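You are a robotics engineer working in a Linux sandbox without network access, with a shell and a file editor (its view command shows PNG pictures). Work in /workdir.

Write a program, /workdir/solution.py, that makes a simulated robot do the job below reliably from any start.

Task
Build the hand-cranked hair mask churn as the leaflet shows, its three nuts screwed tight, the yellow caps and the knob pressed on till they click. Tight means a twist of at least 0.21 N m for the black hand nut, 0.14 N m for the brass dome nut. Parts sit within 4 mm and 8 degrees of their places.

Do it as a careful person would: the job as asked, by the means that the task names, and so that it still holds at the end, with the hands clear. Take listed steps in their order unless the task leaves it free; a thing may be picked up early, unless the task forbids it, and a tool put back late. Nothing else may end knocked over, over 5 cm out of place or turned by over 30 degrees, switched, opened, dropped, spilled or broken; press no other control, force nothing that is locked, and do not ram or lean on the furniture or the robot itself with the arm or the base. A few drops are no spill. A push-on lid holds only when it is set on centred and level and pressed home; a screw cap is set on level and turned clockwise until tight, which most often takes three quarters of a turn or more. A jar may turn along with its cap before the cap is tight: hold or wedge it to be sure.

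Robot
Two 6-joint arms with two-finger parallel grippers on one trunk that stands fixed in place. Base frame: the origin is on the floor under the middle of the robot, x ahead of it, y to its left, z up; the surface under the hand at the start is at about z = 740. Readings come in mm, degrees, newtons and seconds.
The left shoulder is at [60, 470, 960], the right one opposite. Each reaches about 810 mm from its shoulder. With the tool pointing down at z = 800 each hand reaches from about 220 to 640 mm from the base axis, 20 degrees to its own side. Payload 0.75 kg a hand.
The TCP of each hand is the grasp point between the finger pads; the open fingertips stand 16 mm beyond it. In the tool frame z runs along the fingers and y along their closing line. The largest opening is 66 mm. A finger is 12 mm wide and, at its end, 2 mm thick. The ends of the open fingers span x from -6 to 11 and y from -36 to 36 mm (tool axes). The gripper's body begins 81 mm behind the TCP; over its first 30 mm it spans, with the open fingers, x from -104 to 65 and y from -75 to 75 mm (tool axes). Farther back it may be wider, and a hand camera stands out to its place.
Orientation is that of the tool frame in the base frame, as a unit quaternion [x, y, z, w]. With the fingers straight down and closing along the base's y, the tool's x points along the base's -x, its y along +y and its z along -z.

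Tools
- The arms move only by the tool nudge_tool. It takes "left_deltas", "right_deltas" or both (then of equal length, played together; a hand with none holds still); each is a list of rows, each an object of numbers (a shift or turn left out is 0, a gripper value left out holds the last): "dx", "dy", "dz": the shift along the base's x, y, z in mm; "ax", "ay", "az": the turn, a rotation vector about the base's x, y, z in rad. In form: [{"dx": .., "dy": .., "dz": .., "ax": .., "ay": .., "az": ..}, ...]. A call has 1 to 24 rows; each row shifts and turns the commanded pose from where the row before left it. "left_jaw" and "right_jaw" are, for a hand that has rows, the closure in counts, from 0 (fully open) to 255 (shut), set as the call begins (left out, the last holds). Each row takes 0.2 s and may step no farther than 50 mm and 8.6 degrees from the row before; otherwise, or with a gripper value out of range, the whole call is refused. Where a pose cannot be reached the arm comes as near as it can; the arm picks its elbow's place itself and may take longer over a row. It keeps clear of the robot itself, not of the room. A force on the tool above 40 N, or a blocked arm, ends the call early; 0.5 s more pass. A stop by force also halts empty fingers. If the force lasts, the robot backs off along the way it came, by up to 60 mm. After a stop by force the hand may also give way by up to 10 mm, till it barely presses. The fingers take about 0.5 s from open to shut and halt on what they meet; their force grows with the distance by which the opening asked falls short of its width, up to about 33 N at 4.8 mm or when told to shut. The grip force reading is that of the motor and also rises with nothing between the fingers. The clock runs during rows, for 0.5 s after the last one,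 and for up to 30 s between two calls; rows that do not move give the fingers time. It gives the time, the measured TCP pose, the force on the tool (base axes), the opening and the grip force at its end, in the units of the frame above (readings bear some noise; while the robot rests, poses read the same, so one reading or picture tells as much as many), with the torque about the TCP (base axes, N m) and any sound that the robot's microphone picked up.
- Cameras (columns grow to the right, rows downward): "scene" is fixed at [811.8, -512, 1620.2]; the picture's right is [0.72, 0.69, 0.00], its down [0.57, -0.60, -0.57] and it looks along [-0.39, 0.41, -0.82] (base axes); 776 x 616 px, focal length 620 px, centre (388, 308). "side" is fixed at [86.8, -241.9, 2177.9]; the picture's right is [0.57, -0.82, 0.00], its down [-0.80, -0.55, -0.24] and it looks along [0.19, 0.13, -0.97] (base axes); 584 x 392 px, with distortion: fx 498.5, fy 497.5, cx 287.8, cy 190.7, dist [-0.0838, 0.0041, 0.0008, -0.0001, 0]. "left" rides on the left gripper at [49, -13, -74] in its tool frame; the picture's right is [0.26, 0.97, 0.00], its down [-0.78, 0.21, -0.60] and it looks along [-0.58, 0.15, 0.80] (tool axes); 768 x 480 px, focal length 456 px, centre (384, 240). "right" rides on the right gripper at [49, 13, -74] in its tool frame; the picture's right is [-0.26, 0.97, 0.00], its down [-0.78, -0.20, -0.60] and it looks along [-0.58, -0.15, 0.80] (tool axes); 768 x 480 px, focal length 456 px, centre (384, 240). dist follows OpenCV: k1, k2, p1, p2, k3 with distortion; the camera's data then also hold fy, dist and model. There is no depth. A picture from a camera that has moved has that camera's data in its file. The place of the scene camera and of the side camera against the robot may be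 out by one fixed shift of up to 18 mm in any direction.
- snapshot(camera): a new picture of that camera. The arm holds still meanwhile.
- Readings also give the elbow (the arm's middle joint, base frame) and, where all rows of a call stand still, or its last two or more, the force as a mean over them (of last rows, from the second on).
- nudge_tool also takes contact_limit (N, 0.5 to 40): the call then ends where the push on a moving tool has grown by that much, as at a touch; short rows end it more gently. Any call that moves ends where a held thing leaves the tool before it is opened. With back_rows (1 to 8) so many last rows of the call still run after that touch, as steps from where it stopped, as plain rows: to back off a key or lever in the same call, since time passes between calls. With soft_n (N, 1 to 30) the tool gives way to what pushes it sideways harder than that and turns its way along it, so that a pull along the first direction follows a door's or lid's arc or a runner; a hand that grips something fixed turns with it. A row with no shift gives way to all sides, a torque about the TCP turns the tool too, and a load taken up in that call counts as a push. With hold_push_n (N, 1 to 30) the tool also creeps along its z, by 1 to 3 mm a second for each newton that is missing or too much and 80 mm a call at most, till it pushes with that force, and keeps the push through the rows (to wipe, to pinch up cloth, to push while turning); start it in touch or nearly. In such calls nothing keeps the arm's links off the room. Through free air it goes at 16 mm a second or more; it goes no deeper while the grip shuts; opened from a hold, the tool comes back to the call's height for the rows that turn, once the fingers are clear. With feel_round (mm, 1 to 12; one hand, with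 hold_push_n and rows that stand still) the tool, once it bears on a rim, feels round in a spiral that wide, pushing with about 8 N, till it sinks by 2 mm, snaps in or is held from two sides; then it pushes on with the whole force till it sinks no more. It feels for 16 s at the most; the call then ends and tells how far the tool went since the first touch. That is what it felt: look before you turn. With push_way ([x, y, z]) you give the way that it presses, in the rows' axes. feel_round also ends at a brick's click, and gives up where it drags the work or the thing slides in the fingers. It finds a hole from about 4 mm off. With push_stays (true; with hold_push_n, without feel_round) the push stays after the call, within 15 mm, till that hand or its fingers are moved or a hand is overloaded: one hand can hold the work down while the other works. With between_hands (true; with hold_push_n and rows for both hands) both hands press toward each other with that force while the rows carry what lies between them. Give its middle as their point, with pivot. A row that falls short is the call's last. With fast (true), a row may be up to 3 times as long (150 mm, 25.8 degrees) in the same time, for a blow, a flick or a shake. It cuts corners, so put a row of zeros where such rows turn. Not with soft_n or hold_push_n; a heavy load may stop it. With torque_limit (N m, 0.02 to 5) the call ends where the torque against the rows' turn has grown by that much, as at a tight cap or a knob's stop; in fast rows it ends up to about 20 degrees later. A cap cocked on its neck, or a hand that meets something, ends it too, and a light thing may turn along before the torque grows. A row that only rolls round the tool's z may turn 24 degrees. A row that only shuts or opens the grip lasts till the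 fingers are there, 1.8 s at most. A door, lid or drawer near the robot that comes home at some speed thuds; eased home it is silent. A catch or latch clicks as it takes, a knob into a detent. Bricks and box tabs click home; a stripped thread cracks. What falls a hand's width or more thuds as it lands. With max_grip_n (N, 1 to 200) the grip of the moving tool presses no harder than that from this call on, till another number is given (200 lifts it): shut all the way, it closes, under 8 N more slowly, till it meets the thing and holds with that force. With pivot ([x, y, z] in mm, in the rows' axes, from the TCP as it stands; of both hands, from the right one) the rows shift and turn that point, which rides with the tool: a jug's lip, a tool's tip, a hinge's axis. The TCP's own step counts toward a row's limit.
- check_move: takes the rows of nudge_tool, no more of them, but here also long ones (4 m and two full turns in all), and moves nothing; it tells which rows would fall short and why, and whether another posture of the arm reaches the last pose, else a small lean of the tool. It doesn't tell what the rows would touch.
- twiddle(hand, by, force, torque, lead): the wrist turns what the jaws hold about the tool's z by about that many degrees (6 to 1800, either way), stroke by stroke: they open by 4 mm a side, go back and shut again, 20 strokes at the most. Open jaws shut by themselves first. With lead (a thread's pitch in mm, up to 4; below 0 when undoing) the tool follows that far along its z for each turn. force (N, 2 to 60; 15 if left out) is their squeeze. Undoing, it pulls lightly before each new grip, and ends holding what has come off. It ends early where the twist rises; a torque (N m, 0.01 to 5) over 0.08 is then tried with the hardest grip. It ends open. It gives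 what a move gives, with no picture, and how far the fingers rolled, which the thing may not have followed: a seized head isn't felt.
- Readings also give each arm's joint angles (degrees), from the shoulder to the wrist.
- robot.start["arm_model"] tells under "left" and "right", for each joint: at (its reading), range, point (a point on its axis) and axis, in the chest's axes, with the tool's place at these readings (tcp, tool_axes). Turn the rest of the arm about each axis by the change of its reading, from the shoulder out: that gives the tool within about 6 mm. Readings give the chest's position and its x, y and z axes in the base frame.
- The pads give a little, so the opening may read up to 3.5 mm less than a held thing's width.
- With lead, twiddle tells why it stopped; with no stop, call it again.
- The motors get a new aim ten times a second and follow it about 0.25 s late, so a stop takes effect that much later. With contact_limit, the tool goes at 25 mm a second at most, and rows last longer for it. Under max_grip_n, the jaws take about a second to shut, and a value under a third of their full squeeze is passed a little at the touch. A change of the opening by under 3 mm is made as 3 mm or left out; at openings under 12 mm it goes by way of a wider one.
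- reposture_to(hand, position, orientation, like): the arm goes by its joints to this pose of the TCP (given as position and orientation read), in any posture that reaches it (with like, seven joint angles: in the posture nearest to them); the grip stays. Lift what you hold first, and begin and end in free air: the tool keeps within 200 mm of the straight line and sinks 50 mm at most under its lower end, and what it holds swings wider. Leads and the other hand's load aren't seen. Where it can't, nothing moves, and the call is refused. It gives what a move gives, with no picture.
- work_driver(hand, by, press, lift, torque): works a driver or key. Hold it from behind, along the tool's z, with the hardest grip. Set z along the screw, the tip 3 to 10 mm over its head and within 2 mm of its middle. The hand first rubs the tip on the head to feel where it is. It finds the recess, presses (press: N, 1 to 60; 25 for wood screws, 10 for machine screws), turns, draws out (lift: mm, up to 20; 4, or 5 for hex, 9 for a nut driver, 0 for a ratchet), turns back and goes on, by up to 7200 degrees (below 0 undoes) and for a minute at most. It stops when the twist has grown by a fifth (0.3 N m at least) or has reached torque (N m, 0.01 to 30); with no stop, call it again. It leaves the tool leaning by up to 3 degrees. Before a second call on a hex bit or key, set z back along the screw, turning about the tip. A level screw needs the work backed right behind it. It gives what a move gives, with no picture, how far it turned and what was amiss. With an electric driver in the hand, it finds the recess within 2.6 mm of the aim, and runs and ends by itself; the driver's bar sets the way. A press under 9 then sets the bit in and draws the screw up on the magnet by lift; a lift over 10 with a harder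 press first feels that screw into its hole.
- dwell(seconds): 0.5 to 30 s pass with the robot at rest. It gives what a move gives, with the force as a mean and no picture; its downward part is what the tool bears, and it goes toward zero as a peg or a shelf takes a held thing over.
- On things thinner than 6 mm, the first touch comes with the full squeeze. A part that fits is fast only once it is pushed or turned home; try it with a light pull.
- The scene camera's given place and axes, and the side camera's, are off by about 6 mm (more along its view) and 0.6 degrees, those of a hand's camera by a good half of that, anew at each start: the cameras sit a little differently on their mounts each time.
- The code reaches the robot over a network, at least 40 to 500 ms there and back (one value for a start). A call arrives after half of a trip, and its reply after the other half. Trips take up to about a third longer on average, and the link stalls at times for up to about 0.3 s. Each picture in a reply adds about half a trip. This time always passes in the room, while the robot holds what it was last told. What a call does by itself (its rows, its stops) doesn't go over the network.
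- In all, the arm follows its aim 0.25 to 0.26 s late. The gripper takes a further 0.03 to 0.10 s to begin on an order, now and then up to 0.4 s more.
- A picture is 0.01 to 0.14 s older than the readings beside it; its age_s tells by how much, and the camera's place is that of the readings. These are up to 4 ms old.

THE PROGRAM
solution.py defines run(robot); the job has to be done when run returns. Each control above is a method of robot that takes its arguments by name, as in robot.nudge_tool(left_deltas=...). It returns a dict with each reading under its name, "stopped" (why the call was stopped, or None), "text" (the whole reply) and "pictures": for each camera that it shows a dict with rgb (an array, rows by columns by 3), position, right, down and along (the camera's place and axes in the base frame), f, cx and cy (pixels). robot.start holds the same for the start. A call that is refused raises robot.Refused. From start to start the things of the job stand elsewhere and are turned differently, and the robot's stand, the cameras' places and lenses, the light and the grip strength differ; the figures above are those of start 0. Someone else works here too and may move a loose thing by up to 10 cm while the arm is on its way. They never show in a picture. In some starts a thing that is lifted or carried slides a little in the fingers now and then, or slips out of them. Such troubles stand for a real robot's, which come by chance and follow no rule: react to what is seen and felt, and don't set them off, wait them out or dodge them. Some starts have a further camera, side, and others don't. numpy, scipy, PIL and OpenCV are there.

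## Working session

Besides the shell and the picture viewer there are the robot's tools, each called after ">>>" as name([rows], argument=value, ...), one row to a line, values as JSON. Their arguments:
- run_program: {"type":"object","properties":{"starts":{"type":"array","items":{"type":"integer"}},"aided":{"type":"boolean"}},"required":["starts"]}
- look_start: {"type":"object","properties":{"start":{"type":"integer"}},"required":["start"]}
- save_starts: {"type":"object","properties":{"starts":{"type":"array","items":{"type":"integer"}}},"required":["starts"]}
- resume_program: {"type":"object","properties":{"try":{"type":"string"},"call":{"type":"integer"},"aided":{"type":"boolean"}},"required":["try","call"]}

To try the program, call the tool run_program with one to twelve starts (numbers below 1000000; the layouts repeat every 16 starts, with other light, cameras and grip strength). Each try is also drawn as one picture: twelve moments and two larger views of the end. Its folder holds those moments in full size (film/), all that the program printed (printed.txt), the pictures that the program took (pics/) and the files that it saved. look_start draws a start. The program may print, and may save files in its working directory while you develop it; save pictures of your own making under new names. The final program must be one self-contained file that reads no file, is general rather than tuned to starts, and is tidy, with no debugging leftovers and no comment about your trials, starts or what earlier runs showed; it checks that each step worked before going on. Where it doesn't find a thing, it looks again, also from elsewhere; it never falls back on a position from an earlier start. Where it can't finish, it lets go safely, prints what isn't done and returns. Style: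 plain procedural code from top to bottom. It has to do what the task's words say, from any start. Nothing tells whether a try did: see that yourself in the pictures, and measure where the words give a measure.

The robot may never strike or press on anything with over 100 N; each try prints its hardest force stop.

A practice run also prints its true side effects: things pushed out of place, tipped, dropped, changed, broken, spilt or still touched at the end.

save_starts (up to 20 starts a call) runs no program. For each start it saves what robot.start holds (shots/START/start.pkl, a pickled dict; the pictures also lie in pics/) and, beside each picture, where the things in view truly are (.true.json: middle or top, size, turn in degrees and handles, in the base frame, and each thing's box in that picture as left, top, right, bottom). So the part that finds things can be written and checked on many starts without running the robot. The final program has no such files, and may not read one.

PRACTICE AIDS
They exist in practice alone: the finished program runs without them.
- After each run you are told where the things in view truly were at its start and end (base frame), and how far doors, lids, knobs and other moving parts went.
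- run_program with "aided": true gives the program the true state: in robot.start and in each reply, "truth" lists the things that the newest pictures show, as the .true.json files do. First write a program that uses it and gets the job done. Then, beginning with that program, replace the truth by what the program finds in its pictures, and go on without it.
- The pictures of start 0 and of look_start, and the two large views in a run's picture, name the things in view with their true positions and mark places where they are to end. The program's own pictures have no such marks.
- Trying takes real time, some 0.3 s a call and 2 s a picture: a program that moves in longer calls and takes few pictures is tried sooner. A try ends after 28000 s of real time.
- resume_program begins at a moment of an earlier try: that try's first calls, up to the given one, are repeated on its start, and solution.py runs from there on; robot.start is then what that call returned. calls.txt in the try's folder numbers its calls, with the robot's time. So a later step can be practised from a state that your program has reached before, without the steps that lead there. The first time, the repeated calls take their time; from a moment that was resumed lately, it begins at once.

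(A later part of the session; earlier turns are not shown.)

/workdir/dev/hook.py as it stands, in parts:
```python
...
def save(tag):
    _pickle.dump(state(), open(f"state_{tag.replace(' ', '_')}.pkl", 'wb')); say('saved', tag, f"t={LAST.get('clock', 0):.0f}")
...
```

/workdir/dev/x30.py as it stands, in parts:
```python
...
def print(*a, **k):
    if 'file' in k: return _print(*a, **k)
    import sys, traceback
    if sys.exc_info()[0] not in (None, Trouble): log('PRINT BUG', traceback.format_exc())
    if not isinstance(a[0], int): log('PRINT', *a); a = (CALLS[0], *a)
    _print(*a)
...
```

View /workdir/runs/055_start55/film.png

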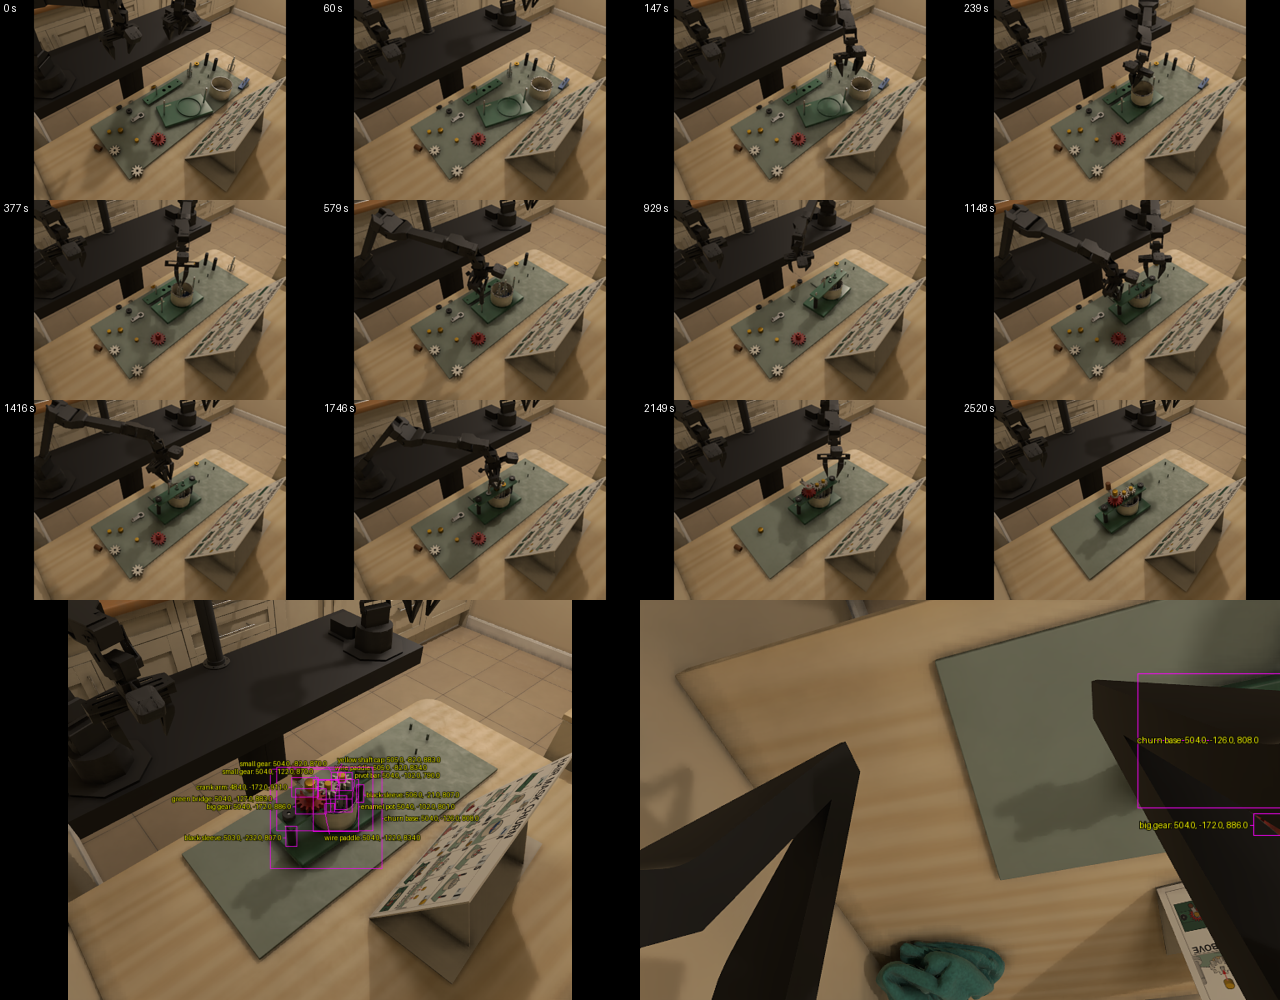

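View /workdir/runs/055_start60/film.png

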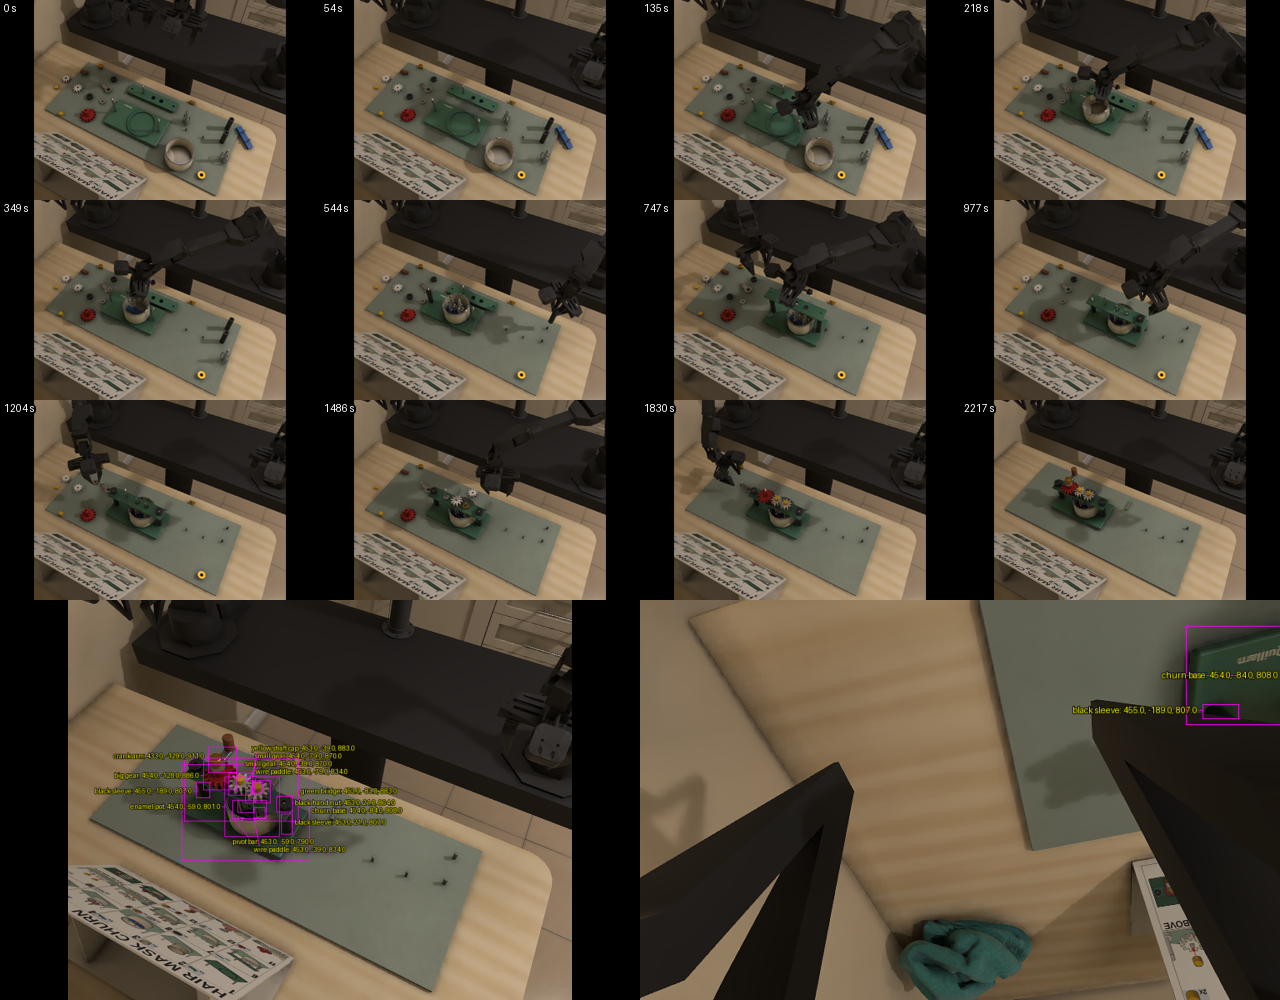

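```bash
cd /workdir; for s in 55 60; do echo == $s; ls runs/055_start$s; cat runs/055_start$s/printed.txt | head -30; head -5 runs/055_start$s/calls.txt | cut -c1-400; grep -n -i "twiddle" runs/055_start$s/calls.txt | cut -c1-300; done
```

```text
== 55
calls.txt
film
film.png
pics
printed.txt
solution.py
Trouble: it is unclear how the bush lies in the fingers.
Trouble: the bush is not where it was.
The churn is built.
1 5.5 s nudge_tool
2 9.6 s nudge_tool
3 12.3 s nudge_tool
4 12.7 s snapshot
5 16.6 s nudge_tool
== 60
calls.txt
film
film.png
pics
printed.txt
solution.py
Trouble: the gear 2 is not where it was.
The churn is built.
1 5.4 s nudge_tool
2 10.9 s nudge_tool
3 13.3 s nudge_tool
4 13.4 s snapshot
5 16.9 s nudge_tool
```

```bash
cd /workdir; python3 - <<'E'
import glob
from PIL import Image
W=Image.new('RGB',(768*2+640,960))
for r,s in enumerate((55,60)):
    p=sorted(glob.glob(f'runs/055_start{s}/pics/*.png')+glob.glob(f'runs/055_start{s}/pics/*.jpg'), key=lambda x:int(x.split('/')[-1].split('_')[0]))
    print(len(p),p[-6:])
    for c,q in enumerate(p[-2:]):
        W.paste(Image.open(q).convert('RGB').resize((768,480)),(768*c,480*r))
    f=sorted(glob.glob(f'runs/055_start{s}/film/*'))
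    print(f)
    im=Image.open([x for x in f][-1]).convert('RGB'); print(im.size)
W.save('/tmp/b.png')
E
for s in 55 60; do awk '{print $4}' runs/055_start$s/calls.txt | sort | uniq -c; tail -3 runs/055_start$s/calls.txt; done; cmp runs/055_start55/solution.py solution.py && echo same
```

```text
174 ['runs/055_start55/pics/1147_right.png', 'runs/055_start55/pics/1155_right.png', 'runs/055_start55/pics/1165_right.png', 'runs/055_start55/pics/1173_right.png', 'runs/055_start55/pics/1179_right.png', 'runs/055_start55/pics/1191_right.png']
['runs/055_start55/film/00_0s.png', 'runs/055_start55/film/01_60s.png', 'runs/055_start55/film/02_147s.png', 'runs/055_start55/film/03_239s.png', 'runs/055_start55/film/04_377s.png', 'runs/055_start55/film/05_579s.png', 'runs/055_start55/film/06_929s.png', 'runs/055_start55/film/07_1148s.png', 'runs/055_start55/film/08_1416s.png', 'runs/055_start55/film/09_1746s.png', 'runs/055_start55/film/10_2149s.png', 'runs/055_start55/film/11_2520s.png']
(640, 400)
182 ['runs/055_start60/pics/1141_right.png', 'runs/055_start60/pics/1145_right.png', 'runs/055_start60/pics/1153_right.png', 'runs/055_start60/pics/1156_right.png', 'runs/055_start60/pics/1158_right.png', 'runs/055_start60/pics/1172_right.png']
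['runs/055_start60/film/00_0s.png', 'runs/055_start60/film/01_54s.png', 'runs/055_start60/film/02_135s.png', 'runs/055_start60/film/03_218s.png', 'runs/055_start60/film/04_349s.png', 'runs/055_start60/film/05_544s.png', 'runs/055_start60/film/06_747s.png', 'runs/055_start60/film/07_977s.png', 'runs/055_start60/film/08_1204s.png', 'runs/055_start60/film/09_1486s.png', 'runs/055_start60/film/10_1830s.png', 'runs/055_start60/film/11_2217s.png']
(640, 400)
    957 nudge_tool
    170 snapshot
1125 2512.0 s nudge_tool
1126 2517.7 s nudge_tool
1127 2519.9 s nudge_tool
    930 nudge_tool
    178 snapshot
1106 2208.9 s snapshot
1107 2215.3 s nudge_tool
1108 2217.2 s nudge_tool
same
```

View /tmp/b.png

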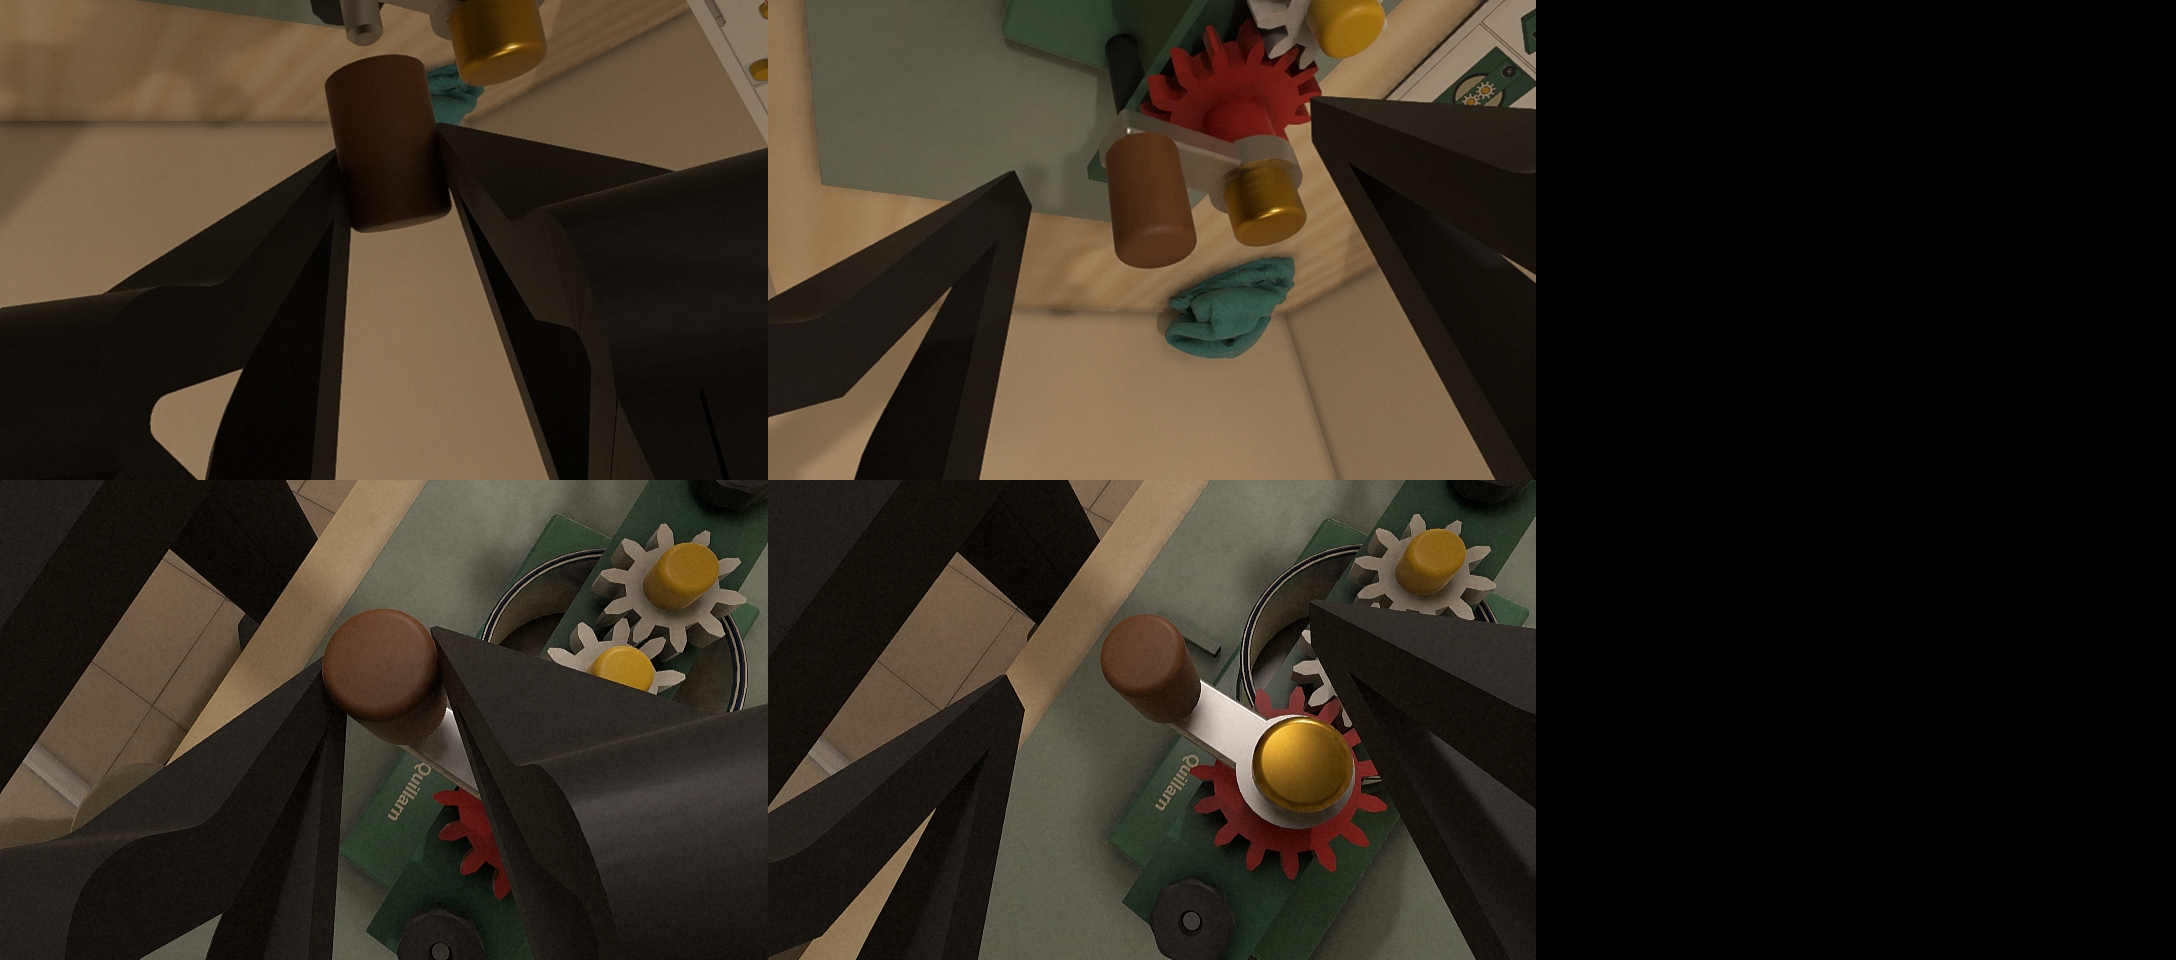

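```bash
cd /workdir; grep -n -i "paddle" solution.py | head -40; python3 - <<'E'
import glob
from PIL import Image
p=sorted(glob.glob('runs/055_start55/pics/*.png'), key=lambda x:int(x.split('/')[-1].split('_')[0]))
sel=p[-26:-2]
W=Image.new('RGB',(384*6,240*4))
for i,q in enumerate(sel):
    W.paste(Image.open(q).convert('RGB').resize((384,240)),(384*(i%6),240*(i//6)))
print([q.split('/')[-1] for q in sel])
W.save('/tmp/c.png')
E
ls dev | grep -i -E "leaf|png|jpg" | head -20; ls pics | head
```

```text
203:    kind('paddle', 'steel', [solid(circle(5.9), 0, 82), solid(box(7.5, 7.5), 82, 94.1), *pin(3.5, 94.1, 103, chamfer=1),
745:BULK = {'mat': 0, 'base': 16, 'bridge': 16, 'big gear': 12, 'bar': 11, 'paddle': 20, 'crank': 8, 'pot': 10}
968:    reach = 36 if part['name'] == 'pot' else 15 if fallen or part['name'] in ('base', 'bridge', 'paddle') else 9
1068:         'paddle': [(0, 0, 62, 8, 12, 15)],
1366:    find_all(views, ('crank', 'paddle', 'collar'))
1418:PLAY = {'bar': [1.5, 1.5, .1, .003, .003, .04], 'paddle': [1, 1, .1, .012, .012, .05], 'gear': [.7, .7, .1, .01, .01, .07],
1821:         ('paddle', (5, 0, 34, 0), 'bar', 28), ('paddle', (45, 0, 34, 0), 'bar', 28),
1825:         ('collar', (-45, 0, 108, 0), 'base', 63), ('bush', (5, 0, 101.5, 0), 'paddle', 33), ('bush', (45, 0, 101.5, 0), 'paddle', 33),
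1826:         ('gear', (5, 0, 116, 90), 'paddle', 21), ('gear', (45, 0, 116, 0), 'paddle', 21),
1827:         ('cap', (5, 0, 129, 0), 'paddle', 8), ('cap', (45, 0, 129, 0), 'paddle', 8),
1832:# How many degrees these parts turn to either side before the paddles follow.
2027:    """Brings the bridge, which is over the paddles, onto both studs and presses it down, since it jams there when tilted."""
2054:    if name == 'paddle':
['1020_left.png', '1027_right.png', '1044_left.png', '1047_right.png', '1052_right.png', '1061_right.png', '1064_right.png', '1071_right.png', '1078_right.png', '1086_right.png', '1093_right.png', '1100_right.png', '1107_right.png', '1114_right.png', '1121_right.png', '1130_right.png', '1134_right.png', '1136_right.png', '1140_right.png', '1143_right.png', '1147_right.png', '1155_right.png', '1165_right.png', '1173_right.png']
```

View /tmp/c.png

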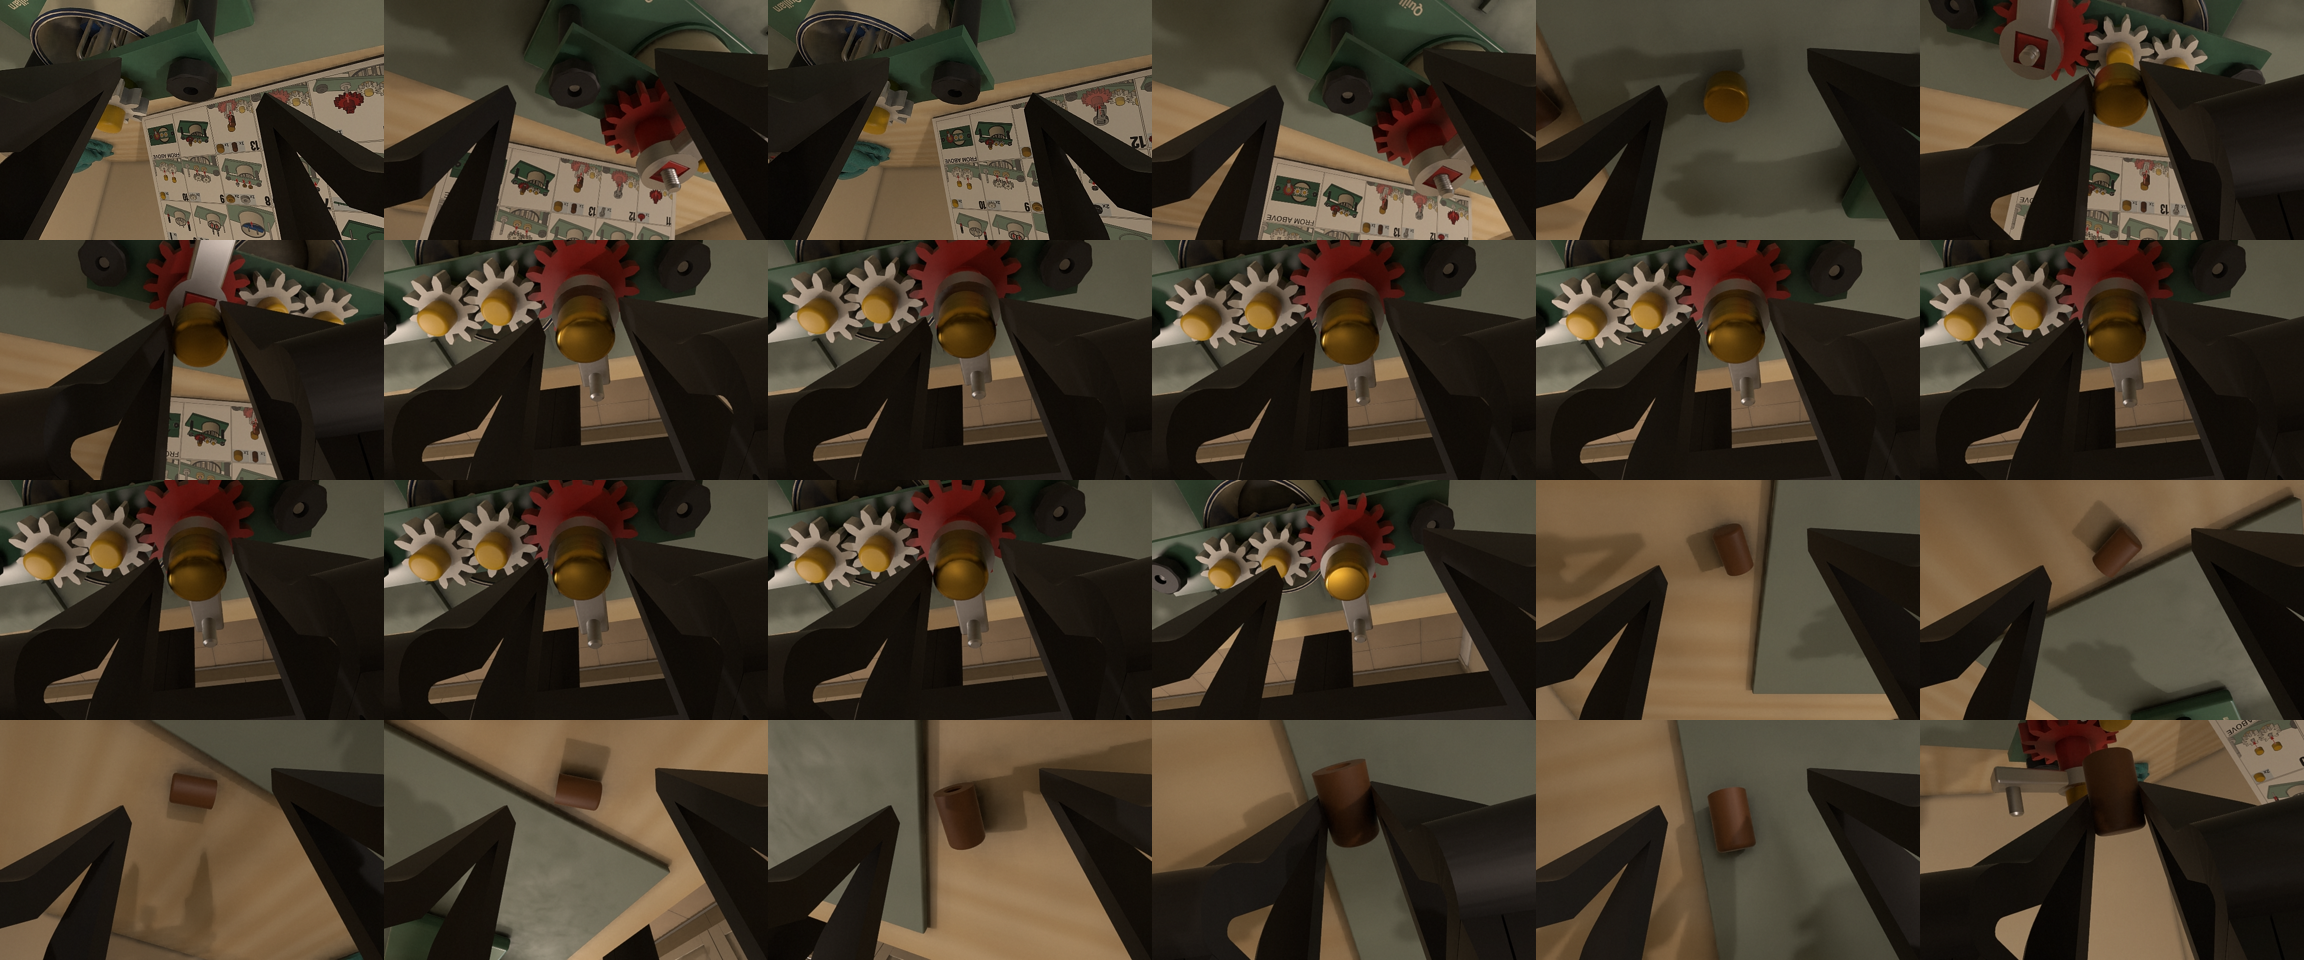

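```bash
cd /workdir; sed -n 200,207p solution.py; grep -n -i -E "open\(|pickle|truth|imwrite|start [0-9]" solution.py | head; python3 -m py_compile solution.py && echo ok; md5sum solution.py
```

```text
                          solid(circle(53.3), 69, 70, [circle(51.5)], foot=None)]),
    kind('bar', 'blue', [solid(arc_ended(49.5, 24), 0, 11), *pin(3, 11, 40, 20), *pin(3, 11, 40, -20)],
         period=180, falls=(90, 109), spins=(90,)),
    kind('paddle', 'steel', [solid(circle(5.9), 0, 82), solid(box(7.5, 7.5), 82, 94.1), *pin(3.5, 94.1, 103, chamfer=1),
                             *wire_loops(16.35, 6.5, 48.4, 1.9)], count=2, period=90, rests=(0, 90)),
    kind('sleeve', 'black', [solid(circle(10), 0, 82, [circle(4.4)])], count=2, rests=(0, 90)),
    kind('bridge', 'green', [solid(box(240, 50, step=2), 0, 8, [circle(4.4, 105), circle(4.4, -105), circle(9.5, 5), circle(9.5, 45)]),
                             *pin(4, 8, 71, -45)], period=360, falls=(90, 109), spins=(90, 270)),
ok
97d249524bede18da5887f530064af60  solution.py
```

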